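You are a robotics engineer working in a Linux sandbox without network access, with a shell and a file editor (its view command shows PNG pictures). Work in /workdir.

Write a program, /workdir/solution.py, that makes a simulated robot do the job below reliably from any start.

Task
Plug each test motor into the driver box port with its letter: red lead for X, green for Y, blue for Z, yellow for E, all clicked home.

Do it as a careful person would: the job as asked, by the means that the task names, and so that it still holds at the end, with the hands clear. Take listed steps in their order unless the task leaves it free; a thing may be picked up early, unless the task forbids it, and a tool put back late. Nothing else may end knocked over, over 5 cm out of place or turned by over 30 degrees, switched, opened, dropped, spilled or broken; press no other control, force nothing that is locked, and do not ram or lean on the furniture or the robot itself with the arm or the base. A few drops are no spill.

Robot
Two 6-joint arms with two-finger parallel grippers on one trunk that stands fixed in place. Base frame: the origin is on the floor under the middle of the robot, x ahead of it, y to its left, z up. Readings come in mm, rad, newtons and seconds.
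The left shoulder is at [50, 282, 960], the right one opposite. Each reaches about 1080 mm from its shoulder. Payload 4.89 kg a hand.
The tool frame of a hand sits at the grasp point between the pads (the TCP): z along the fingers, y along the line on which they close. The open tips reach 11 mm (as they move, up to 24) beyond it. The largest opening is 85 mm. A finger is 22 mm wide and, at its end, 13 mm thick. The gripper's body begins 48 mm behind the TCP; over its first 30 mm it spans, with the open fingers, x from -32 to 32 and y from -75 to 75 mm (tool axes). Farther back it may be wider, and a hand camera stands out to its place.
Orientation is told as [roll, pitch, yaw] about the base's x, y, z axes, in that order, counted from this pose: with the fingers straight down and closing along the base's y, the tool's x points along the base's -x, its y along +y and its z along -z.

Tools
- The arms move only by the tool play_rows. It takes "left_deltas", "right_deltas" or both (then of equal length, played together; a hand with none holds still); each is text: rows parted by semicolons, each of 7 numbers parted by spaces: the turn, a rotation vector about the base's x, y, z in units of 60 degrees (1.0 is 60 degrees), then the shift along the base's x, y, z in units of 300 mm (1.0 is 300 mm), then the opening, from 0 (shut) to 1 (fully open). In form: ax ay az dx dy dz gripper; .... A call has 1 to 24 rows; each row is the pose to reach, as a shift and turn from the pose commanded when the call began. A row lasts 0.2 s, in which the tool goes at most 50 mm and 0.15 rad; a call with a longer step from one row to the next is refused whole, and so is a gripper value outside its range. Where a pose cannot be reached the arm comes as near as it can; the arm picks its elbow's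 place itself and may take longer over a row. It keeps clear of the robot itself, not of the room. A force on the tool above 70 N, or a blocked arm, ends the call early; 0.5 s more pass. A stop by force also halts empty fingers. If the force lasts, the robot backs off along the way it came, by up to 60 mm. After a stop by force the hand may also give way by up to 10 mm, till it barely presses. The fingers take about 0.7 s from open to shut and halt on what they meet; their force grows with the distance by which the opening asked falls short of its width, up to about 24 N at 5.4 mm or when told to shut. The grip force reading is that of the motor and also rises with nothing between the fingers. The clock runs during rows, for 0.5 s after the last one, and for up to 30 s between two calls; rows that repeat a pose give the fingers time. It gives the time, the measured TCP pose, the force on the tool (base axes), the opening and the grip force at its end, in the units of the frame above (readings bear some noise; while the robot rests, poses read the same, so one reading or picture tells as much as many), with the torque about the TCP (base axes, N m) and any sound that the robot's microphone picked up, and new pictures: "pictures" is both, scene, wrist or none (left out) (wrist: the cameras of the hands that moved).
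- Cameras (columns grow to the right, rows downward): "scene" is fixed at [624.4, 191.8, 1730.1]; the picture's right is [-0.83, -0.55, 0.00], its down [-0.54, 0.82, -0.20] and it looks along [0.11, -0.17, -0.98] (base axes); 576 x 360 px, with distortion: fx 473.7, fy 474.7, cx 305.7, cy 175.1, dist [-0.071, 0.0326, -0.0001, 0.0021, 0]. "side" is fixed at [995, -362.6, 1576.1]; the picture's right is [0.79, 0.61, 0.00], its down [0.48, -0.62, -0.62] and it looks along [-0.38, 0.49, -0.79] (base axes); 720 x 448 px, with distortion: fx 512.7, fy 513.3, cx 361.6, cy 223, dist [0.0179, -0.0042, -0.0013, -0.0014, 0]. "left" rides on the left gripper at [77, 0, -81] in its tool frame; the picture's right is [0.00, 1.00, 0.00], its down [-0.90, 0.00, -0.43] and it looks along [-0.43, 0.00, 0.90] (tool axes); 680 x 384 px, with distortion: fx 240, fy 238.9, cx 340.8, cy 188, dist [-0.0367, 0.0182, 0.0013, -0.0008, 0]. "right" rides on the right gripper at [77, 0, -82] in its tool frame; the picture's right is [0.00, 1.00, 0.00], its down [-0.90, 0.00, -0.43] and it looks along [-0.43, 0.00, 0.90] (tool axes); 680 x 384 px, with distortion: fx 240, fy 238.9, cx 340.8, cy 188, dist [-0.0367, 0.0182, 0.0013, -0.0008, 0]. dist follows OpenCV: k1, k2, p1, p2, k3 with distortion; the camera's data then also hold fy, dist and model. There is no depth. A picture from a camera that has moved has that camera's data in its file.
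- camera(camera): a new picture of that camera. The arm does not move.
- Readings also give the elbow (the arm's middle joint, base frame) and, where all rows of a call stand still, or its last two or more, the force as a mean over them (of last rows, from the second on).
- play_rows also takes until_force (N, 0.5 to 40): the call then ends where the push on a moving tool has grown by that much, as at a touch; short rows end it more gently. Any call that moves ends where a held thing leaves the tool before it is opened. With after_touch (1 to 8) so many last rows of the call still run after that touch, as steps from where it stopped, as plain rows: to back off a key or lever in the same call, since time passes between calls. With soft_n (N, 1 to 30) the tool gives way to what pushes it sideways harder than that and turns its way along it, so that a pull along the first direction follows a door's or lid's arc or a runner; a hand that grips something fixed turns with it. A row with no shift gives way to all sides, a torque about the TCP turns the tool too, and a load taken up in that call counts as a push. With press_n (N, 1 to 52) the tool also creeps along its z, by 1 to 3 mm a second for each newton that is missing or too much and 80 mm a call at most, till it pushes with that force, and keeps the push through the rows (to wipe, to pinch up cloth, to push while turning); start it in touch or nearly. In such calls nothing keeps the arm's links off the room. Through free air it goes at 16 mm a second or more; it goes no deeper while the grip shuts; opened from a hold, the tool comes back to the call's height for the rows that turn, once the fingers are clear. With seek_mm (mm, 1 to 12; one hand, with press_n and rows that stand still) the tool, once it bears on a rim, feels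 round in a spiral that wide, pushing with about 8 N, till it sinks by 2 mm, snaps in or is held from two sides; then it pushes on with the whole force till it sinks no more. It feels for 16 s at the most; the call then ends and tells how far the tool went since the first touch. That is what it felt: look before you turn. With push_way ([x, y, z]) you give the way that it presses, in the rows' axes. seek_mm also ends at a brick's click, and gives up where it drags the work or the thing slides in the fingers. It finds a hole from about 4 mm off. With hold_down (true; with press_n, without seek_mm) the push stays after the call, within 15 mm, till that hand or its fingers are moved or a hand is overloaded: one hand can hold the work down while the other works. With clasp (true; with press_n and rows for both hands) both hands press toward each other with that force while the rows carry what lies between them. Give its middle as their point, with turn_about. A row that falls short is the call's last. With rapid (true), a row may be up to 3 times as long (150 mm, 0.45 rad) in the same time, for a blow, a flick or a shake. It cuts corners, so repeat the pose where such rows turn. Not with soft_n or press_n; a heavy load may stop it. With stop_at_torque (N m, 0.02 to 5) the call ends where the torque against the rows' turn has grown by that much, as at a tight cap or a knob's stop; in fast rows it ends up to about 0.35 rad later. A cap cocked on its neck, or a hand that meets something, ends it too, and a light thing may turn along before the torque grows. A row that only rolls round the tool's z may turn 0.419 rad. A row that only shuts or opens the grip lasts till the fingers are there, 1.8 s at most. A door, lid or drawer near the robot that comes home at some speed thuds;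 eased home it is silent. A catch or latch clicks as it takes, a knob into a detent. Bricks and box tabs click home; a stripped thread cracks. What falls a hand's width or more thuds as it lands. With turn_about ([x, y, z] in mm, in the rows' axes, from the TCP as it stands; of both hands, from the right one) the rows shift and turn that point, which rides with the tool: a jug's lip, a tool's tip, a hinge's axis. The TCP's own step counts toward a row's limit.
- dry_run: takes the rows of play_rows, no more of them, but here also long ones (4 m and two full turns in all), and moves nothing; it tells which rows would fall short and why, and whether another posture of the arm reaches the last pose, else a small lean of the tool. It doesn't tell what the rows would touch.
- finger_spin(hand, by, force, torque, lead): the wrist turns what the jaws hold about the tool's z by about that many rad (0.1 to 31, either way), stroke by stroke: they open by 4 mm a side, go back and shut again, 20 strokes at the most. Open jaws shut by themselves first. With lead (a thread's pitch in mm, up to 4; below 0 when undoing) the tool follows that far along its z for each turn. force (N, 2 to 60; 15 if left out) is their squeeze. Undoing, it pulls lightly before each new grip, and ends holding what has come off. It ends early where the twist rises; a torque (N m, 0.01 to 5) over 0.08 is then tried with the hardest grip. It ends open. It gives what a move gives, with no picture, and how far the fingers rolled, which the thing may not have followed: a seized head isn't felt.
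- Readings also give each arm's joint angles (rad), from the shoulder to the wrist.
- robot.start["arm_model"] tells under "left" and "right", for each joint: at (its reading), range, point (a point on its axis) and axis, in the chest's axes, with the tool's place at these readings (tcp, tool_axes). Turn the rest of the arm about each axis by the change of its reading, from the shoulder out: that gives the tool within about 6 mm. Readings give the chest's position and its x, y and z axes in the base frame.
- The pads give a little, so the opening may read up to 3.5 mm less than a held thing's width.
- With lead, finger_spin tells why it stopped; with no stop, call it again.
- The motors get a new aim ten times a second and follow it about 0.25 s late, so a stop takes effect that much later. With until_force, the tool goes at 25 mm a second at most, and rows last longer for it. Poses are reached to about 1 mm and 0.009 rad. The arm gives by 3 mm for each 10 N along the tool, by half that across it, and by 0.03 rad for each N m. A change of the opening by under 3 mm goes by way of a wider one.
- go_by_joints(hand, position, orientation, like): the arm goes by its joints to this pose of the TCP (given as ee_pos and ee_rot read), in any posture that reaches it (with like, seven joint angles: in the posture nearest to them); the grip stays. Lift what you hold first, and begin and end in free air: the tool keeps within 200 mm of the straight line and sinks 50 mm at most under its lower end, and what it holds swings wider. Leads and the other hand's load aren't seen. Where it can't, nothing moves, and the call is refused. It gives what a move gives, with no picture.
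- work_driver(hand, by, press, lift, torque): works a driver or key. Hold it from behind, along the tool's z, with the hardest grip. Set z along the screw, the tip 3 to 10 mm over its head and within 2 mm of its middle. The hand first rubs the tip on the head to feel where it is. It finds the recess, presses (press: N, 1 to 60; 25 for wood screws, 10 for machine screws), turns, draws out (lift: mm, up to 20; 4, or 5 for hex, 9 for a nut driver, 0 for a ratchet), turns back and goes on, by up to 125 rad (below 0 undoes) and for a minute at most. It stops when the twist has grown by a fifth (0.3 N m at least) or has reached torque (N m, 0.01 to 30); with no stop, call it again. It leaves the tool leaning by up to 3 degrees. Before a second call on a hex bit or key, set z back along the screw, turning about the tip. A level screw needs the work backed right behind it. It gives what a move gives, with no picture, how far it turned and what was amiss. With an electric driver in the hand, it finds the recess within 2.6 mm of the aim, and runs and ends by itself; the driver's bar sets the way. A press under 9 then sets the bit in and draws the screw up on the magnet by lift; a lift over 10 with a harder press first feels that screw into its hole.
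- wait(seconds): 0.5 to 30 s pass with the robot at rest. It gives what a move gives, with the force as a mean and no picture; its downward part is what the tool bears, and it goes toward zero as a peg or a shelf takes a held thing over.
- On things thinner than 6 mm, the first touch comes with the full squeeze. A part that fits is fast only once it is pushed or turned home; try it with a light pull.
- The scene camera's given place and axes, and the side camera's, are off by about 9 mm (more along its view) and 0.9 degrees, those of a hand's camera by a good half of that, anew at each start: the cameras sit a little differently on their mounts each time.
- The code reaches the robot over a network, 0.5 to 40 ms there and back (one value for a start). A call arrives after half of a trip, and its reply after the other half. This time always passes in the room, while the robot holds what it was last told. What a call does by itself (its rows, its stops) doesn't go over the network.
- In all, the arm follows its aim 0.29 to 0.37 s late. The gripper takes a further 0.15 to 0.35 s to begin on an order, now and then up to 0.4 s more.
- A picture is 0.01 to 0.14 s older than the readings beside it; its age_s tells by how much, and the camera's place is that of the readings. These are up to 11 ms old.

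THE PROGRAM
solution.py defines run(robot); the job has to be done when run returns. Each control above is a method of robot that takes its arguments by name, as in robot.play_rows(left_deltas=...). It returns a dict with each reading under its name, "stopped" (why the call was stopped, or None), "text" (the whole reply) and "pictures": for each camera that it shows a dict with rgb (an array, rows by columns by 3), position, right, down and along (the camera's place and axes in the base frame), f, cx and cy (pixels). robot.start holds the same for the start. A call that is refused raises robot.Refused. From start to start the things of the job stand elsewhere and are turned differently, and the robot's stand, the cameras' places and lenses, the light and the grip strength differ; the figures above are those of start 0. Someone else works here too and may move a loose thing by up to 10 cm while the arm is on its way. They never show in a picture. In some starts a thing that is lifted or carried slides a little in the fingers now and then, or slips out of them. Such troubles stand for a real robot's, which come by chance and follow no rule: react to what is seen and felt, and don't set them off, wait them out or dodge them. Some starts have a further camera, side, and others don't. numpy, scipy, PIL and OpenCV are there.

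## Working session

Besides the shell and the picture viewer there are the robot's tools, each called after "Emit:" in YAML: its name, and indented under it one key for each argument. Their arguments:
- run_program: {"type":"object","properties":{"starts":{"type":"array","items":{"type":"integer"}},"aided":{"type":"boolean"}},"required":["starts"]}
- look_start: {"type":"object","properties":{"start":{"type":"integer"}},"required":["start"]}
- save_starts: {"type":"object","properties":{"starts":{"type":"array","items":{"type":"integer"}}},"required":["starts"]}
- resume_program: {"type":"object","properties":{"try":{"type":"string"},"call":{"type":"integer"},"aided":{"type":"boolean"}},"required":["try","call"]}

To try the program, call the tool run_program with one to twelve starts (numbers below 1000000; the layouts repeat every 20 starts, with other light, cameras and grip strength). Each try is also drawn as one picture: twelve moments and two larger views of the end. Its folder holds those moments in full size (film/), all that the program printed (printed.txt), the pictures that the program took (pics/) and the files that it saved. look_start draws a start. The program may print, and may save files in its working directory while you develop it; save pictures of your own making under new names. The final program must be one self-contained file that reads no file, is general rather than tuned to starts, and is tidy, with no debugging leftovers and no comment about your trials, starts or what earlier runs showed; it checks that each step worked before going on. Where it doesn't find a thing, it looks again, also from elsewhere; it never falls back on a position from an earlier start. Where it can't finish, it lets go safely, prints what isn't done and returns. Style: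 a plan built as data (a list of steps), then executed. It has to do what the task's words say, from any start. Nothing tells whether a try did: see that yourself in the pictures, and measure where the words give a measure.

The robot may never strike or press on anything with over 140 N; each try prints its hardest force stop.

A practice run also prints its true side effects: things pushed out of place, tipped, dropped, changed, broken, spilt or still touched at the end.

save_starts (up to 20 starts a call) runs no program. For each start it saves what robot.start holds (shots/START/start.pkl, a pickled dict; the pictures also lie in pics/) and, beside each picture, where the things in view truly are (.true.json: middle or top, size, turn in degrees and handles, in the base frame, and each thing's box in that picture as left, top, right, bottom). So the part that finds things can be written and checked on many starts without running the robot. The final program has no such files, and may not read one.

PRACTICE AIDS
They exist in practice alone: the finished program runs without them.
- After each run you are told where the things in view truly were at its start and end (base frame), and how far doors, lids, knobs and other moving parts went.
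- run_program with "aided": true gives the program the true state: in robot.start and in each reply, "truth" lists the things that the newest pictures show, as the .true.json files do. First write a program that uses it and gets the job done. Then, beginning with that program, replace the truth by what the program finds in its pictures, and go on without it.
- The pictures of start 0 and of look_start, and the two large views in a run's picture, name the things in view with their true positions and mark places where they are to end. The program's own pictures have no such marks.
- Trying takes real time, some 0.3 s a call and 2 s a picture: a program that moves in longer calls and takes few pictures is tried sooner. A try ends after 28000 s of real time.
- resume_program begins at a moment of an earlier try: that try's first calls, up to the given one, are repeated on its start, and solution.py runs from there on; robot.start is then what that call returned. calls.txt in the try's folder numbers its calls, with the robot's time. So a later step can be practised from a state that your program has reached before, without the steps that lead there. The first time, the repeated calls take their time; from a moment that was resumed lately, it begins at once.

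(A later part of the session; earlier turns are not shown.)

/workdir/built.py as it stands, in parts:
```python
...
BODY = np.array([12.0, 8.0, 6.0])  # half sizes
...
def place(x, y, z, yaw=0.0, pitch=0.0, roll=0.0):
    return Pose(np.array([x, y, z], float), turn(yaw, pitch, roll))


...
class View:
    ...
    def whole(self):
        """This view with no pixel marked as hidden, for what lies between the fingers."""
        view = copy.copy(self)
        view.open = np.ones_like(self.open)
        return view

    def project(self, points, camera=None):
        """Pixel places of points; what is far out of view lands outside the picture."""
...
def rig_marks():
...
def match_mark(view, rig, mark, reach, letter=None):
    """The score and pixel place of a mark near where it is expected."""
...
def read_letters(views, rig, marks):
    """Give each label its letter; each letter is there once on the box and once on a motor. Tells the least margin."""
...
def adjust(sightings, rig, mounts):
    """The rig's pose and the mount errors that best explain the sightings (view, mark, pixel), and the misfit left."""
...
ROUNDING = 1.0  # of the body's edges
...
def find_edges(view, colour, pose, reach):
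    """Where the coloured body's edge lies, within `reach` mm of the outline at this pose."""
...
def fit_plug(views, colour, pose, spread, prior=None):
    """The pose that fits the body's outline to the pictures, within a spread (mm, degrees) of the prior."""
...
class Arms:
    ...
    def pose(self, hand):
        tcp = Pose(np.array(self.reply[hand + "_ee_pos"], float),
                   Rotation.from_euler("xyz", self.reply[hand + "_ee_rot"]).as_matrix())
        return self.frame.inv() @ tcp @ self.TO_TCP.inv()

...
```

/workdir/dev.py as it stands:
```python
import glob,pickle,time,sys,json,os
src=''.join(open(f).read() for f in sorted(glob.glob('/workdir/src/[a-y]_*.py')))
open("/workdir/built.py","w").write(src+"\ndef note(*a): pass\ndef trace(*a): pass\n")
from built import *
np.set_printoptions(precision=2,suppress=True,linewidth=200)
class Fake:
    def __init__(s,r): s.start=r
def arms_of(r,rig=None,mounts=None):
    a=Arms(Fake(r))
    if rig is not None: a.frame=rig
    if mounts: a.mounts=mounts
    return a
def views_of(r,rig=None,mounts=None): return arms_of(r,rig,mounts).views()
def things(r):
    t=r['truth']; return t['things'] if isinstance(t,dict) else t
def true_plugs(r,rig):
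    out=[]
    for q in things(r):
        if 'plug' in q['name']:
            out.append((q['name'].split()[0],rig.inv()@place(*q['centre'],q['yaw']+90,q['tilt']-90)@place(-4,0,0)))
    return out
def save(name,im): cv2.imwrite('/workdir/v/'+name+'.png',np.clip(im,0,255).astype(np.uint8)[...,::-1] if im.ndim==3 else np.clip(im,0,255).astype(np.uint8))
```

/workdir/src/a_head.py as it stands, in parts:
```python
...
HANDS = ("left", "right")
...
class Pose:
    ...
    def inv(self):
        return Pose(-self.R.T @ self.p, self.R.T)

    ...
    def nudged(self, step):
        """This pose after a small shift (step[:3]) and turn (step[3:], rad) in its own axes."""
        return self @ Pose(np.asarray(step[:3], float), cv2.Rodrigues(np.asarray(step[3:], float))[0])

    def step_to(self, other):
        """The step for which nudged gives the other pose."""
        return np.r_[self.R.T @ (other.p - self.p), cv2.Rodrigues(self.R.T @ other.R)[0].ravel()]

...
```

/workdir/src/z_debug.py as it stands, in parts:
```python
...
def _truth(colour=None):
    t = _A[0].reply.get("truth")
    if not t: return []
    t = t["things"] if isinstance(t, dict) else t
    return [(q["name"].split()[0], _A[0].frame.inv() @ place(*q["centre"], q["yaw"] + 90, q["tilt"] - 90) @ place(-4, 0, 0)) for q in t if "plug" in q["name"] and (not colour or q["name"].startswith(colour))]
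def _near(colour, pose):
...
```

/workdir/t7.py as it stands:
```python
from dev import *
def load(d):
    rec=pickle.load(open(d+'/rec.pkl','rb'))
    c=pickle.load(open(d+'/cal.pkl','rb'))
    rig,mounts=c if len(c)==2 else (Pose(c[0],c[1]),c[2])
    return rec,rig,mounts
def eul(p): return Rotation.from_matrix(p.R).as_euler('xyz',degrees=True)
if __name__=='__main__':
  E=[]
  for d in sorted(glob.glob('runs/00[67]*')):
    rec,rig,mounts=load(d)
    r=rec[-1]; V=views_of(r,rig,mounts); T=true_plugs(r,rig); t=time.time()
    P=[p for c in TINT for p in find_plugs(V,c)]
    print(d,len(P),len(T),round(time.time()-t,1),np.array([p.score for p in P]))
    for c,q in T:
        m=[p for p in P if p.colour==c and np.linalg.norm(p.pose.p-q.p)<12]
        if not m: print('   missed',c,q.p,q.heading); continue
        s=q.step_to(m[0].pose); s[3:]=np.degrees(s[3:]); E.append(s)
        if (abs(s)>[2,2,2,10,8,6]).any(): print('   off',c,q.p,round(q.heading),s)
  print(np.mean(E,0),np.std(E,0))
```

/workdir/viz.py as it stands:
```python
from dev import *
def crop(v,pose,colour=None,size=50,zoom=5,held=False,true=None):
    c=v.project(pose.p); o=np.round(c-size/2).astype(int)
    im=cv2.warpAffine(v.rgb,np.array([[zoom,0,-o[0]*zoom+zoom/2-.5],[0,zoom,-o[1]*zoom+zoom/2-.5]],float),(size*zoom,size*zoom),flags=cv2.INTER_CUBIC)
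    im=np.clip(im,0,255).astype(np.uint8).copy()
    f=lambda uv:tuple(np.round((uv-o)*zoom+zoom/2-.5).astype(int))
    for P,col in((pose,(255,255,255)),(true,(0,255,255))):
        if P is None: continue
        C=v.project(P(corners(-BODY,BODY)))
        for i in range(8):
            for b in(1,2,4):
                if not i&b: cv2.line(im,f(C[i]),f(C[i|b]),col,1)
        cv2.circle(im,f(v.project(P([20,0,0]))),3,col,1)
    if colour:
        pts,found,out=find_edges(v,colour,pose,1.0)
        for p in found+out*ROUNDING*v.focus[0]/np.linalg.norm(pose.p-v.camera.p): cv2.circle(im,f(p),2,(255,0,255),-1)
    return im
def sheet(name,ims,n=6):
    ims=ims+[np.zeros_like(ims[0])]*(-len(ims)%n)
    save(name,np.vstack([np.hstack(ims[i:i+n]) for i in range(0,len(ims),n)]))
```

View /workdir/runs/008_start63/film.png

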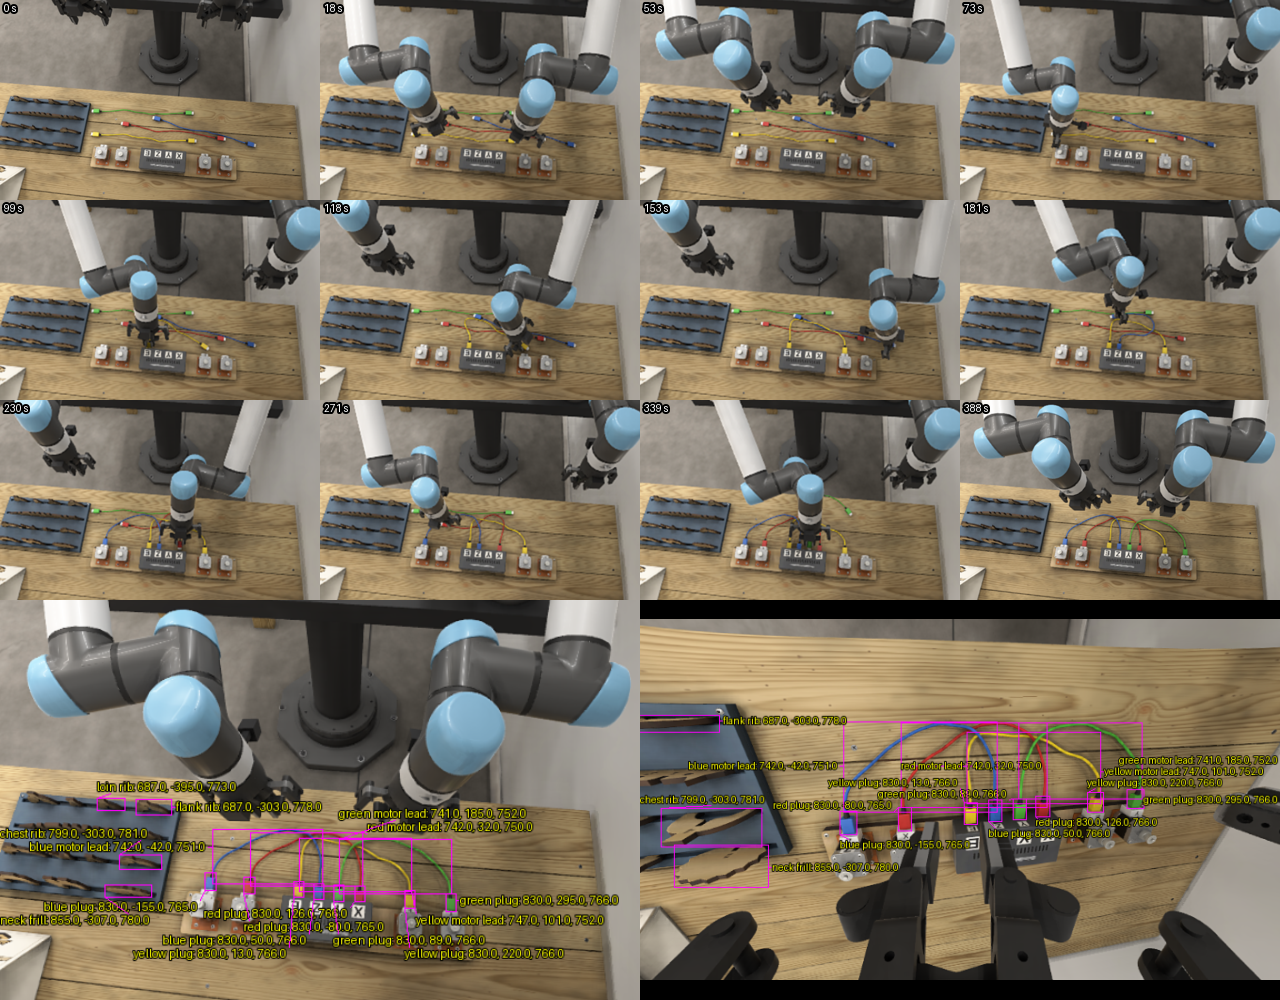

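```bash
cd /workdir; awk '/step plug motor X/{f=1} f{print} /step clear port Y/{exit}' runs/008_start63/log.txt | cut -c1-230 | head -64; grep -c MISMATCH runs/008_start6[34]/log.txt;  grep -v "^   #" runs/008_start64/log.txt | grep -E "pushed|sides|ends|cable|rig" | cut -c1-100
```

```text
step plug motor X
   #115 248.7 l(-193.4 292.6 228.0|0 0 0) off [-3.4 -2.4 -2. ] F[0.2 0.2 0.3] o22.9 r(-86.3 -162.0 55.8|-95 -12 0) off [ 4.5 -0.7  0.5] F[0.9 0.1 0.4] o26.8   
   #116 249.7 r(-90.6 -162.1 55.3|-95 -12 0) off [ 0.2 -0.8 -0. ] F[0.2 0.2 0.1] o26.8   
   #117 250.6 r(-90.5 -162.1 55.3|-95 -12 0) off [ 0.1 -0.   0. ] F[-0.1  0.3 -0.1] o26.8 {'pictures': 'wrist'}  
 closer red (-91.0 -162.9 4.3|-95 -2 4) -> (-90.2 -162.2 5.6|-96 1 -0) true (-92.1 -162.9 6.4|-96 0 0) 0.98 1.00
 sides ('right', '(-90.1 -160.7 7.3|-96 -12 0)', 27.0, 1.09, None)
   #118 252.1 r(-91.2 -161.4 28.8|-96 -12 -0) off [-1.1 -0.6 -0.5] F[ 0.2 -0.7  0.2] o26.8   
   #119 253.1 r(-90.1 -160.0 28.8|-96 -12 0) off [-0.   0.7 -0.5] F[ 0.3 -0.2 -0.1] o26.8   
   #120 254.2 r(-89.0 -160.8 30.7|-96 -12 0) off [ 1.1 -0.1  1.4] F[-0.2 -0.8 -0.9] o26.8   
   #121 255.3 r(-91.5 -160.7 29.6|-95 -12 -0) off [-1.4  0.1  0.3] F[ 1.  -0.7 -0.7] o26.8   
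   #122 256.4 r(-89.2 -159.3 29.5|-96 -12 0) off [0.9 1.4 0.2] F[-0.2 -0.1 -0.1] o26.8   
   #123 257.9 r(-89.2 -159.3 29.6|-96 -12 0) off [0.  0.  0.1] F[ 0.   0.1 -0. ] o26.8   
   #124 259.2 r(-99.4 -159.5 93.3|-96 -12 0) off [-0.2 -0.2 -1.3] F[-0.1 -0.4 -0.7] o26.8   
   #125 263.1 l(-103.9 101.8 199.4|-0 0 -10) off [ 1.1  1.8 -0.6] F[ 0.3 -0.2 -0. ] o22.9 r(-105.4 -99.5 199.7|-0 -0 10) off [-0.4  0.5 -0.3] F[-0.3  0.1  0.3] o26.8 {'pictures': 'wrist'}  
survey ['port X', 'port Z', 'port E', 'motor E', 'motor Z'] r(-90.7 -163.1 3.9|-95 -2 4) g(-161.9 81.8 5.7|92 4 1) g(-136.7 -290.5 4.1|-88 0 -2)
   #126 266.8 l(-188.4 293.8 232.3|0 0 0) off [ 1.6 -1.2  2.3] F[0.3 0.4 0. ] o22.9 r(-90.5 -165.4 57.7|-5 -0 0) off [ 0.2 -2.3  0.4] F[ 0.3 -0.3 -0.1] o32.1   
   #127 267.7 r(-90.4 -165.5 57.7|-5 -0 0) off [ 0.1 -0.1  0. ] F[0.1 0.3 0.1] o32.1 {'pictures': 'wrist'}  
 closer red (-90.7 -163.1 3.9|-95 -2 4) -> (-91.3 -162.2 5.6|-97 -1 3) true (-92.1 -162.9 6.4|-96 0 0) 1.00 1.00
 ends ('right', '(-91.3 -162.2 9.3|-7 0 0)', 32.0, 0.15, '(-66.3 -162.2 9.3|-7 0 0)')
   #128 269.3 r(-91.2 -160.9 27.9|-7 0 -0) off [ 0.1  1.3 -0.4] F[-0.4  0.5  0. ] o32.1   
   #129 270.4 r(-91.0 -162.1 29.0|-7 0 -0) off [0.3 0.1 0.7] F[ 0.3 -0.5  0.5] o32.1   
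   #130 271.5 r(-92.1 -162.1 28.2|-7 -0 -0) off [-0.7  0.1 -0.1] F[-0.1  0.1  0.5] o32.1   
   #131 272.6 r(-91.1 -162.2 28.8|-7 0 -0) off [ 0.2 -0.   0.5] F[ 0.4 -0.8 -0.2] o32.1   
   #132 275.0 r(-90.3 -162.5 11.3|-7 0 -0) off [ 1.1 -0.4  5. ] F[-0.6 -0.7  0.7] o32.1 {'until_force': 2.0} stopped in row 10 (right hand): the force on the tool changed by as much as was asked; the commanded pose now  
   #133 276.1 r(-90.3 -162.5 12.3|-7 0 -0) off [0.  0.  0.6] F[ 0.4 -0.1 -0.4] o32.1   
   #134 277.4 r(-90.4 -161.7 12.2|-7 0 -0) off [-0.2  0.8 -0.1] F[ 0.  -0.5  0.2] o0.0   
   #135 279.2 r(-90.4 -161.7 12.2|-7 0 -0) off [0. 0. 0.] F[ 0.1 -0.1  0.3] o32.9   
   #136 280.5 r(-100.9 -161.4 75.1|-7 0 -0) off [-0.5  0.4 -2.1] F[-0.3 -0.8  0.1] o32.9   
   #137 282.8 l(-105.3 98.7 200.7|0 0 -10) off [-0.3 -1.3  0.7] F[ 0.5 -0.9  0.3] o22.9 r(-104.4 -100.1 200.8|0 -0 10) off [ 0.6 -0.1  0.8] F[-0.3  0.3  0.5] o32.9 {'pictures': 'wrist'}  
survey ['port X', 'port Z', 'port E', 'motor E', 'motor Z'] r(-84.8 -176.9 6.3|-58 2 -0) g(-162.0 81.7 6.1|92 3 0) g(-136.6 -289.8 5.2|-88 1 -1)
   #138 286.7 l(-188.7 293.0 230.2|-0 -0 -0) off [ 1.3 -2.   0.2] F[-0.8 -0.2  0.3] o22.9 r(-84.7 -177.1 54.6|-58 -12 -0) off [ 1.  -1.5 -0.7] F[-0.5  0.1 -0.5] o27.1   
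   #139 287.6 r(-84.6 -177.3 54.8|-58 -12 -0) off [ 0.1 -0.2  0.2] F[ 0.1 -0.2 -0.2] o27.1 {'pictures': 'wrist'}  
 closer red (-84.8 -176.9 6.3|-58 2 -0) -> (-83.9 -176.5 5.9|-63 1 -0) true (-84.3 -177.3 6.4|-63 0 0) 0.99 1.00
 sides ('right', '(-84.6 -175.2 7.3|-63 -12 -0)', 27.0, 1.09, None)
   #140 289.0 r(-86.0 -174.8 30.5|-63 -12 0) off [-1.5  0.4  1.2] F[-0.4 -0.2  0.2] o27.1   
   #141 290.1 r(-84.0 -174.3 29.6|-63 -12 0) off [0.5 0.9 0.3] F[-0.1 -0.1  0.2] o27.1   
   #142 291.2 r(-84.9 -176.1 29.4|-63 -12 -0) off [-0.4 -0.9  0.1] F[-0.2 -0.6  0.4] o27.1   
   #143 292.3 r(-83.8 -175.1 28.7|-63 -12 0) off [ 0.8  0.1 -0.6] F[0.1 0.2 1.1] o27.1   
   #144 293.4 r(-85.0 -175.2 29.7|-63 -12 -1) off [-0.5 -0.   0.4] F[-0.4 -0.3 -0.9] o27.1   
   #145 296.1 r(-85.5 -175.6 6.9|-63 -12 0) off [-0.9 -0.4 -0.4] F[ 0.1 -0.5 -0.4] o27.1 {'until_force': 4.0}  
   #146 297.3 r(-85.5 -175.6 7.0|-63 -12 0) off [0.  0.  0.1] F[ 0.  -0.2  0.4] o16.3   
   #147 298.2 r(-85.5 -175.6 7.0|-63 -12 0) off [0. 0. 0.] F[0.3 0.2 0.3] o16.3 {'pictures': 'wrist'}  
 in hand red (-84.7 -177.0 6.0|-63 -0 0) -> (-83.4 -177.8 5.8|-62 1 -0) true (-84.4 -177.4 6.4|-62 1 0) rel (2.6 0.8 -1.7|0 13 -1)
   #148 302.6 r(-29.5 -149.0 24.1|-0 -13 1) off [ 0.4  1.8 -2.6] F[-0.7  0.3  0.1] o16.3   
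   #149 303.5 r(-29.6 -149.0 24.2|-0 -13 1) off [-0.1  0.   0.1] F[ 0.  -0.1 -0.2] o16.3 {'pictures': 'wrist'}  
 in hand red (-26.7 -148.2 23.1|-0 -0 0) -> (-27.2 -148.6 22.4|0 2 1) true (-27.4 -149.0 22.6|-0 3 0) rel (2.0 0.4 -2.3|0 15 -0)
   #150 304.6 r(-25.9 -151.7 27.6|-0 -15 0) off [ 0.7 -1.3  0.3] F[-1.2 -0.8  0.2] o16.3   
   #151 305.7 r(-27.0 -150.0 28.8|-1 -15 0) off [-0.4  0.4  1.5] F[-0.2  0.8 -0.2] o16.3   
   #152 306.8 r(-26.1 -150.0 27.6|-0 -15 0) off [0.4 0.4 0.3] F[ 0.5 -0.4 -0.2] o16.3   
   #153 307.9 r(-26.1 -150.8 27.5|-0 -15 0) off [ 0.4 -0.4  0.2] F[0.4 0.1 0.1] o16.3   
 aim (-11.6 -0.4 0.2|0 -0 -0)
   #154 311.4 r(-15.2 -150.6 26.9|-1 -14 0) off [-8.7 -0.3 -0.4] F[-1.4  1.2 -2.2] o16.3 {'until_force': 16} stopped in row 14 (right hand): the force on the tool changed by as much as was asked; the commanded pose now  ['heard: s
 pushed (-0.7 -0.2 -0.5|-0 1 0)
   #155 313.5 r(-14.6 -150.4 28.5|-1 -15 1) off [0.6 0.2 1.6] F[-0.2  0.1 -0.6] o22.9   
   #156 314.8 r(-23.7 -151.1 93.0|-1 -15 1) off [ 0.9 -0.7 -0.5] F[-0.5  0.3  0.3] o22.9   
   #157 317.1 l(-103.7 100.7 201.7|-0 -0 -10) off [1.3 0.7 1.7] F[ 0.4 -0.5  0.1] o22.9 r(-104.9 -99.4 199.8|-0 0 10) off [ 0.1  0.6 -0.2] F[-0.5  0.2  0.1] o22.9 {'pictures': 'wrist'}  
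survey ['port X', 'port Z', 'port E', 'motor E', 'motor X', 'motor Z'] g(-162.4 81.9 6.2|90 3 1) g(-136.9 -289.7 5.3|-88 0 -2)
step clear port Y
runs/008_start63/log.txt:0
runs/008_start64/log.txt:1
 sides ('left', '(-62.8 298.4 5.3|78 -20 -0)', 27.0, 0.15, None)
 pushed (-0.7 -0.3 -0.2|-0 1 -0)
 sides ('right', '(-139.6 -135.7 5.3|-37 -20 -0)', 27.0, 0.32, None)
 pushed (1.3 0.2 -0.5|0 0 0)
 sides ('right', '(-67.7 -167.9 5.3|-89 -20 0)', 27.0, 0.79, None)
 pushed (-1.3 0.5 0.2|-0 0 0)
 sides ('left', '(-66.9 240.2 5.3|85 -20 0)', 27.0, 0.15, None)
 pushed (0.7 -0.2 -0.1|-0 0 -0)
 sides ('right', '(-105.3 -243.5 5.3|-91 -20 0)', 27.0, 1.4, None)
 pushed (-0.5 -0.2 0.1|0 1 -0)
 cable ('left', '(-94.0 78.0 0.5|71 0 0)', 18.0, 0.89, '(-110.2 30.7 5.5|71 0 0)')
 sides ('left', '(-93.6 77.9 5.3|67 -20 -0)', 27.0, 0.08, None)
 pushed (0.9 -0.2 -0.4|-0 0 -0)
 sides ('left', '(-185.3 -125.4 5.3|-95 -20 0)', 27.0, 0.58, None)
 pushed (-0.4 -0.1 0.1|0 1 -0)
 sides ('left', '(-150.2 234.5 5.3|47 -20 0)', 27.0, 0.04, None)
 pushed (-0.2 0.1 -0.2|0 1 0)
rig (888.6 120.3 739.9|0 0 0) real 469
```

```bash
cd /workdir; awk '/^ cable/{f=1} f{print; n++} n>14{exit}' runs/008_start64/log.txt | cut -c1-200; grep -B1 MISMATCH runs/008_start64/log.txt | cut -c1-300; cat > t10.py <<'E'
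from viz import *
from t7 import load
import re
X=[]
for f in glob.glob('runs/008*/log.txt'):
    prev=None
    for l in open(f):
        m=re.findall(r'([lr])\(([^|]*)\|[^)]*\) off \[([^\]]*)\]',l)
        if len(m)==1:
            p=np.array(m[0][1].split(),float); o=np.array(m[0][2].split(),float); g=p-o
            if prev is not None and np.linalg.norm(g-prev[0])<0.25 and 0.3<np.linalg.norm(prev[1]): X.append(np.r_[prev[1],o])
            prev=(g,o)
X=np.array(X); print(len(X))
for lo,hi in((0.3,0.7),(0.7,1.2),(1.2,2),(2,9)):
    n=np.linalg.norm(X[:,:3],axis=1); Y=X[(n>lo)&(n<=hi)]; k=(Y[:,:3]*Y[:,3:]).sum()/(Y[:,:3]**2).sum()
    print(lo,hi,len(Y),'slope',round(k,2),'resid',(Y[:,3:]-k*Y[:,:3]).std(0))
rec,rig,mounts=load('runs/008_start63')
r=[r for r in rec if r['n']==127][0]; v=views_of(r,rig,mounts)[0]
save('x',v.rgb)
E
python t10.py
```

```text
 cable ('left', '(-94.0 78.0 0.5|71 0 0)', 18.0, 0.89, '(-110.2 30.7 5.5|71 0 0)')
   #89 195.3 l(-93.7 78.2 47.9|71 0 0) off [ 0.3  0.2 -0.6] F[-0.1  0.5  0.8] o17.8 r(-189.3 -293.6 231.2|0 0 0) off [0.7 1.4 1.2] F[-0.3  0.4 -0.2] o23.3   
   #90 196.2 l(-93.5 78.3 48.1|71 0 0) off [0.2 0.1 0.2] F[ 0.1 -0.4 -0.3] o17.8 {'pictures': 'wrist'}  
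   #91 197.4 l(-94.6 77.6 19.1|71 0 0) off [-0.1 -0.5 -0.9] F[-0.3 -0.6 -0.5] o17.8   
   #92 198.5 l(-94.6 77.7 20.2|71 -0 -0) off [-0.1 -0.4  0.2] F[ 0.8 -0.   0. ] o17.8   
   #93 201.1 l(-94.4 78.5 0.2|71 0 0) off [0.1 0.4 2.2] F[-0.3 -0.5  0.8] o17.8 {'until_force': 2.0} stopped in row 10 (left hand): the force on the tool changed by as much as was asked; the commanded
   #94 202.2 l(-94.5 78.5 1.3|71 0 0) off [-0.1  0.   0.3] F[-0.5 -0.2 -0.5] o17.8   
   #95 203.7 l(-94.4 78.5 1.4|71 0 0) off [ 0.1 -0.   0.1] F[ 0.1 -0.2  0.3] o3.2   
   #96 205.5 l(-110.4 30.2 14.2|71 0 0) off [-0.2 -0.4 -0.3] F[-0.4  0.1  0.4] o3.2   
   #97 206.8 l(-109.8 31.3 5.4|71 0 -0) off [ 0.4  0.7 -0.1] F[ 0.2  0.3 -0.2] o3.2 {'until_force': 2}  
   #98 208.6 l(-109.9 31.3 5.4|71 0 -0) off [-0.1  0.   0. ] F[ 0.   0.1 -0.1] o16.3   
   #99 209.9 l(-120.9 30.8 70.2|71 0 -0) off [-1.1 -0.5 -0.2] F[-0.1 -0.2  1. ] o16.3   
   #100 212.9 l(-104.1 100.3 200.4|-0 -0 -10) off [0.9 0.3 0.4] F[-0.2  0.   0.2] o16.3 r(-105.6 -99.8 199.7|-0 -0 10) off [-0.6  0.2 -0.3] F[0.4 0.5 0.1] o23.3 {'pictures': 'wrist'}  
survey ['port Z', 'port E', 'motor E', 'motor X', 'motor Z'] r(-92.3 79.2 5.6|67 -0 -3) g(-184.9 -126.5 5.8|-98 2 0) g(-138.6 242.0 6.2|84 1 3)
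   #101 217.2 l(-92.3 77.4 52.6|67 -20 -0) off [ 0.5 -0.4 -0.6] F[ 0.2 -0.  -1. ] o27.2 r(-189.1 -295.6 230.0|-0 0 0) off [ 0.9 -0.6  0. ] F[-0.2 -0.6  0.8] o23.3   
survey ['port Z', 'port E', 'motor E', 'motor Z'] r(-104.1 -245.3 5.3|-92 0 2) r(-107.8 -227.2 19.4|-91 1 3) g(-185.0 -126.4 6.3|-97 2 -1) g(-138.7 241.5 7.2|83 2 -1)
  MISMATCH red (-89.7 125.8 6.1|87 0 0)
88
0.3 0.7 18 slope -0.21 resid [0.47 0.41 0.45]
0.7 1.2 43 slope -0.35 resid [0.6  0.45 0.48]
1.2 2 22 slope -0.11 resid [0.5  0.55 0.58]
2 9 2 slope -0.67 resid [0.58 0.25 0.55]
```

View /workdir/v/x.png

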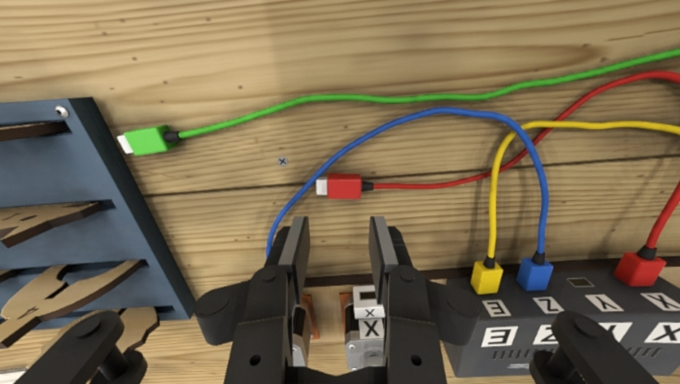

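```bash
cd /workdir; sed -i "s/q\['yaw'\]+90,q\['tilt'\]-90/q['yaw']+90,90-q['tilt']/" dev.py; sed -i 's/q\["tilt"\] - 90/90 - q["tilt"]/' src/z_debug.py; cat > t11.py <<'E'
from viz import *
from t7 import load,eul
import built
D=[]
for d in sorted(glob.glob('runs/008_start6[34]')):
    rec,rig,mounts=load(d)
    for r in rec[5:]:
        if len(r['pictures'])!=1: continue
        r['arm_model']=None
        v=views_of(r,rig,mounts)[0]; held=14<v.opening<18
        c,q=min(true_plugs(r,rig),key=lambda t:np.linalg.norm(t[1].p[:2]-v.pose.p[:2]))
        if q.p[2]>8 or np.linalg.norm(q.p[:2]-v.pose.p[:2])>6: continue
        if held: v=v.whole()
        q=place(*q.p[:2],746-rig.p[2],q.heading)
        p=fit_plug([v],c,q,(3,3,.3,2,3,5))
        pts,found,out=find_edges(v,c,p,1.0)
        sc=v.focus[0]/np.linalg.norm(p.p-v.camera.p)
        D.append((v,c,q,pts/(BODY-ROUNDING),found+out*ROUNDING*sc,out,sc,held))
print(len(D))
def res(x,sel,show=False):
    half,rnd,grow=x[:3],x[3],x[4]; R=[];S=[]
    for v,c,q,u,f,o,sc,held in sel:
        def g(s): return ((v.project((q@place(s[0],s[1],0,s[2]))(u*(half-rnd)))-f)*o).sum(1)+rnd*sc+grow
        r0=g(np.zeros(3)); J=np.array([g(e)-r0 for e in np.eye(3)]).T
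        s=np.linalg.lstsq(J,-r0,rcond=None)[0]; R.append(r0+J@s); S.append(s)
    if show: print('  offs',np.mean(S,0),np.std(S,0),'rms',np.concatenate(R).std())
    return np.r_[np.concatenate(R),0.3*(x-[12,8,6,1,0])]
for name,sel in(('held',[d for d in D if d[-1]]),('hover',[d for d in D if not d[-1]]),('all',D)):
    f=optimize.least_squares(res,[12,8,6,1,0.],args=(sel,),loss='soft_l1',f_scale=0.4); print(name,len(sel),f.x); res(f.x,sel,1)
    f=optimize.least_squares(lambda x:res(np.r_[BODY,x],sel),[1,0.],loss='soft_l1',f_scale=0.4); print('   fixed size',f.x); res(np.r_[BODY,f.x],sel,1)
sheet('fits',[crop(d[0],fit_plug([d[0]],d[1],d[2],(3,3,.3,2,3,5)),d[1],size=70,zoom=4) for d in D[:10]],5)
E
python t11.py
```

```text
34
held 16 [11.91  9.42  7.93  1.58 -3.05]
  offs [-0.62  0.8  -0.09] [0.8  0.5  0.73] rms 0.4578239578720453
   fixed size [ 1.65 -0.02]
  offs [-0.49  0.84  0.1 ] [0.83 0.51 0.67] rms 0.5138751259642235
hover 18 [12.36  8.46  6.19  1.95 -0.68]
  offs [-0.58  0.84  0.35] [0.61 0.46 0.47] rms 0.17164536355361248
   fixed size [2.17 0.07]
  offs [-0.63  0.85  0.34] [0.61 0.46 0.48] rms 0.17750250420842725
all 34 [11.88  8.13  6.24  1.83 -0.2 ]
  offs [-0.57  0.84  0.23] [0.72 0.48 0.57] rms 0.36778792325607823
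   fixed size [1.88 0.03]
  offs [-0.56  0.85  0.23] [0.73 0.48 0.59] rms 0.3810742163347547
```

View /workdir/v/fits.png

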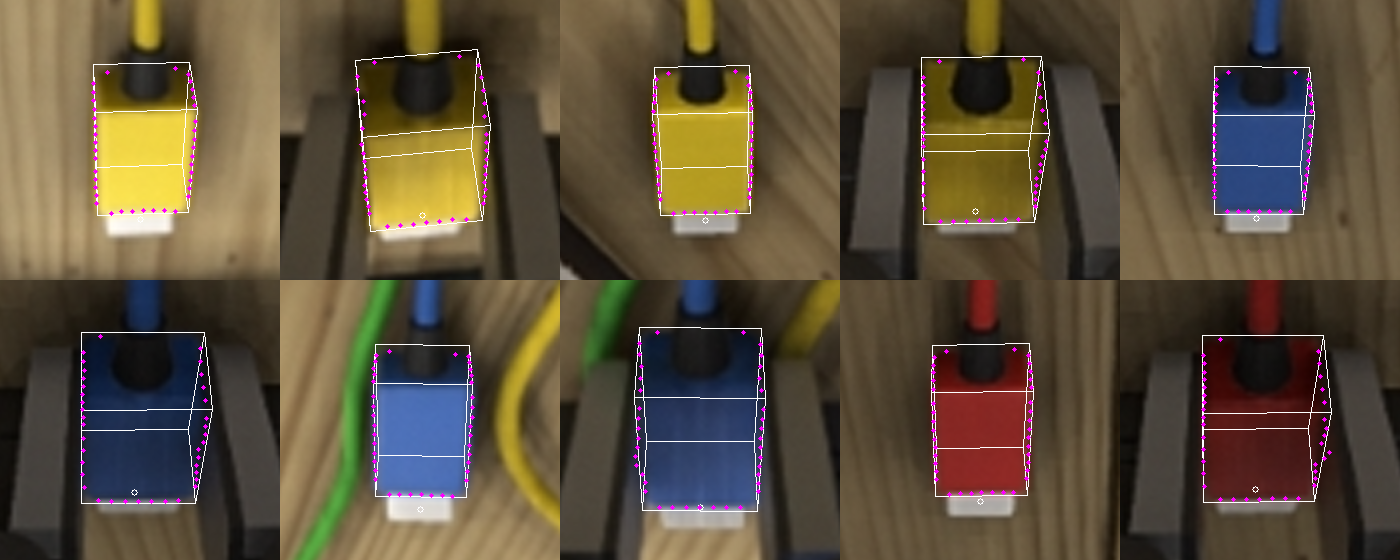

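```bash
cd /workdir; cat > t12.py <<'E'
from viz import *
from t7 import load,eul
for d in sorted(glob.glob('runs/008_start6[34]'))+sorted(glob.glob('runs/007*'))[:4]:
    rec,rig,mounts=load(d)
    V=[v for r in rec[:5] for v in views_of(r,None,mounts)]; marks=rig_marks(); read_letters(V,rig,marks)
    S=[(v,m,*match_mark(v,rig,m,2.0)) for v in V for m in marks]; S=[(v,m,uv) for v,m,s,uv in S if s>0.7]
    G=[(v,np.array([m.middle for vv,m,_ in S if vv is v]),np.array([uv for vv,_,uv in S if vv is v])) for v in V]; G=[g for g in G if len(g[1])]
    spread=np.r_[[50,50,50,10],[5,5,5,.008,.008,.008]*2,[2,2,.02]*2]
    def mis(x):
        e={'left':x[4:10],'right':x[10:16]}; k={'left':x[16:19],'right':x[19:22]}; mv=rig@place(*x[:4])
        off=np.concatenate([((v.project(mv(p),v.told.nudged(e[v.hand]))-v.centre)*(1+k[v.hand][2])+v.centre+k[v.hand][:2]-s).ravel() for v,p,s in G])
        return np.r_[np.arcsinh(off/.3),x/spread]
    x0=np.r_[np.zeros(4),mounts['left'],mounts['right'],np.zeros(6)]
    f=optimize.least_squares(mis,x0,x_scale=spread); dx=f.x-x0
    print(d,len(S),round((mis(x0)**2).sum()),round(2*f.cost),'rig',dx[:4],'mount',dx[4:7],dx[10:13],'intr',f.x[16:]*[1,1,100,1,1,100])
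E
python t12.py
```

```text
runs/008_start63 119 152 47 rig [ 0.08 -0.77 -0.83  0.  ] mount [-0.97 -0.6  -0.17] [-0.11 -0.15  0.08] intr [-0.15 -0.35  0.33  0.43  1.33  0.24]
runs/008_start64 109 84 76 rig [-0.09 -0.15  0.04 -0.04] mount [-0.01 -0.02 -0.48] [-0.24 -0.04 -0.18] intr [ 0.18  0.15  0.22 -0.47  1.25  0.02]
runs/007_start40 126 95 77 rig [ 0.03 -0.18 -0.27 -0.07] mount [-0.08 -0.29 -0.03] [-0.31 -0.38 -0.35] intr [-0.32 -1.04  0.23 -0.37  0.84  0.33]
runs/007_start43 133 112 81 rig [-0.1  -0.08  0.11 -0.08] mount [-0.29  0.3  -0.23] [-0.32 -0.06  0.26] intr [-0.72  1.11  0.13 -1.12 -0.87 -0.42]
runs/007_start46 133 84 71 rig [ 0.06 -0.08 -0.23 -0.07] mount [-0.1  -0.12  0.06] [-0.13 -0.31  0.08] intr [-0.67 -0.17  0.23 -0.2  -0.23  0.06]
runs/007_start47 129 61 48 rig [ 0.06 -0.14 -0.15 -0.07] mount [-0.22 -0.1  -0.13] [-0.14 -0.23  0.18] intr [-0.68 -0.1   0.29 -0.16 -0.19 -0.03]
```

```bash
cd /workdir; cat > t13.py <<'E'
from viz import *
from t7 import load,eul
for d in sorted(glob.glob('runs/008_start6[34]'))+sorted(glob.glob('runs/006*')):
    rec,rig,mounts=load(d); O={}
    for r in rec[4:]:
        if len(r['pictures'])!=1: continue
        v=views_of(r,rig,mounts)[0]
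        if not 14<v.opening<18: continue
        c,q=min(true_plugs(r,rig),key=lambda t:np.linalg.norm(t[1].p-v.pose.p))
        if np.linalg.norm(q.p-v.pose.p)>10: continue
        p=fit_plug([v.whole()],c,q,(3,3,.3,1,3,1))
        O.setdefault((v.hand,q.p[2]>10),[]).append([v.pose.inv()(q.p)[1],v.pose.inv()(p.p)[1],v.pose.inv()(v.told.p)[1]])
    print(d,*[(k[0],'air' if k[1] else 'table',len(x),np.mean(x,0).round(2).tolist()) for k,x in sorted(O.items())])
E
python t13.py
```

```text
runs/008_start63 ('left', 'table', 4, [0.04, 1.11, 0.11]) ('left', 'air', 4, [-0.08, 0.31, -0.3]) ('right', 'table', 4, [-0.28, 1.0, 0.39]) ('right', 'air', 5, [-0.2, 0.01, -0.61])
runs/008_start64 ('left', 'table', 5, [0.07, 0.58, -0.12]) ('left', 'air', 5, [-0.0, 0.65, -0.12]) ('right', 'table', 3, [0.09, 0.67, 0.83]) ('right', 'air', 3, [-0.11, 0.48, 0.6])
runs/006_start21 ('left', 'table', 1, [0.1, -0.22, -0.32]) ('left', 'air', 3, [0.15, 0.19, 0.09]) ('right', 'table', 1, [0.19, -0.4, 0.18]) ('right', 'air', 3, [-0.33, 0.18, 0.95])
runs/006_start22 ('left', 'table', 1, [-0.32, -0.49, -0.43]) ('left', 'air', 3, [0.15, -0.03, 0.49]) ('right', 'table', 1, [-0.42, -1.25, -1.18]) ('right', 'air', 3, [0.15, -0.1, -0.07])
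runs/006_start24 ('left', 'table', 1, [-0.45, 0.22, 0.14]) ('left', 'air', 3, [-0.09, 0.23, 0.53]) ('right', 'table', 1, [-0.06, -1.29, -1.03]) ('right', 'air', 3, [0.25, -0.07, 0.21])
runs/006_start27 ('left', 'table', 1, [0.26, 0.57, 0.12]) ('right', 'table', 1, [0.03, 0.92, 1.17]) ('right', 'air', 3, [0.04, 0.42, 0.65])
```

```bash
cd /workdir; cat > t14.py <<'E'
from viz import *
from t7 import load,eul
for d in sorted(glob.glob('runs/008_start6[34]'))+sorted(glob.glob('runs/007*'))[:4]:
    rec,rig,mounts=load(d)
    V=[v for r in rec[:5] for v in views_of(r,None,mounts)]; marks=rig_marks(); read_letters(V,rig,marks)
    S=[(v,m,*match_mark(v,rig,m,2.0)) for v in V for m in marks]; S=[(v,m,uv) for v,m,s,uv in S if s>0.7]
    rel={h:[v.pose.inv()@v.told for v in V if v.hand==h] for h in HANDS}
    dev=np.array([rel[h][0].step_to(x) for h in HANDS for x in rel[h][1:]])
    out=[]
    for mode in ('told','tcp','tcp pos','tcp rot'):
        for v in V:
            if not hasattr(v,'t0'): v.t0=v.told
            t=v.pose@rel[v.hand][0]
            v.told={'told':v.t0,'tcp':t,'tcp pos':Pose(t.p,v.t0.R),'tcp rot':Pose(v.t0.p,t.R)}[mode]
        r2,m2,mis=adjust(S,rig,mounts); out.append((mode,round(float(mis),3),(r2.p-[round(r2.p[0]/50-.76)*50+38,round(r2.p[1]/50-.4)*50+20,740]).round(2).tolist(),round(float(r2.heading),2)))
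    print(d,dev.std(0)*[1,1,1,1000,1000,1000],*out[:2],out[2][:2],out[3][:2])
E
python t14.py
```

```text
runs/008_start63 [0.38 0.18 0.27 0.94 0.38 0.8 ] ('told', 0.098, [0.13, -0.54, -0.84], 0.17) ('tcp', 0.106, [-0.01, -0.05, 0.78], 0.03) ('tcp pos', 0.085) ('tcp rot', 0.123)
runs/008_start64 [0.33 0.33 0.22 1.32 0.61 0.72] ('told', 0.12, [0.62, 0.3, -0.12], 0.07) ('tcp', 0.117, [0.01, -0.29, 0.01], 0.02) ('tcp pos', 0.094) ('tcp rot', 0.134)
runs/007_start40 [0.25 0.28 0.29 0.69 0.7  0.5 ] ('told', 0.119, [-0.24, -0.78, -0.45], 0.06) ('tcp', 0.116, [-0.04, -0.15, 0.49], 0.09) ('tcp pos', 0.098) ('tcp rot', 0.15)
runs/007_start43 [0.26 0.4  0.12 1.12 0.69 0.72] ('told', 0.113, [0.17, 0.27, 0.12], -0.0) ('tcp', 0.13, [0.06, -0.3, 0.68], 0.14) ('tcp pos', 0.124) ('tcp rot', 0.154)
runs/007_start46 [0.3  0.22 0.22 0.48 1.45 0.97] ('told', 0.104, [0.06, -0.51, -0.72], 0.09) ('tcp', 0.133, [-0.26, -0.22, -0.19], 0.08) ('tcp pos', 0.105) ('tcp rot', 0.129)
runs/007_start47 [0.27 0.24 0.24 0.85 1.15 0.54] ('told', 0.1, [-0.63, -0.55, -0.18], 0.14) ('tcp', 0.111, [0.05, 0.13, 0.45], 0.07) ('tcp pos', 0.103) ('tcp rot', 0.106)
```

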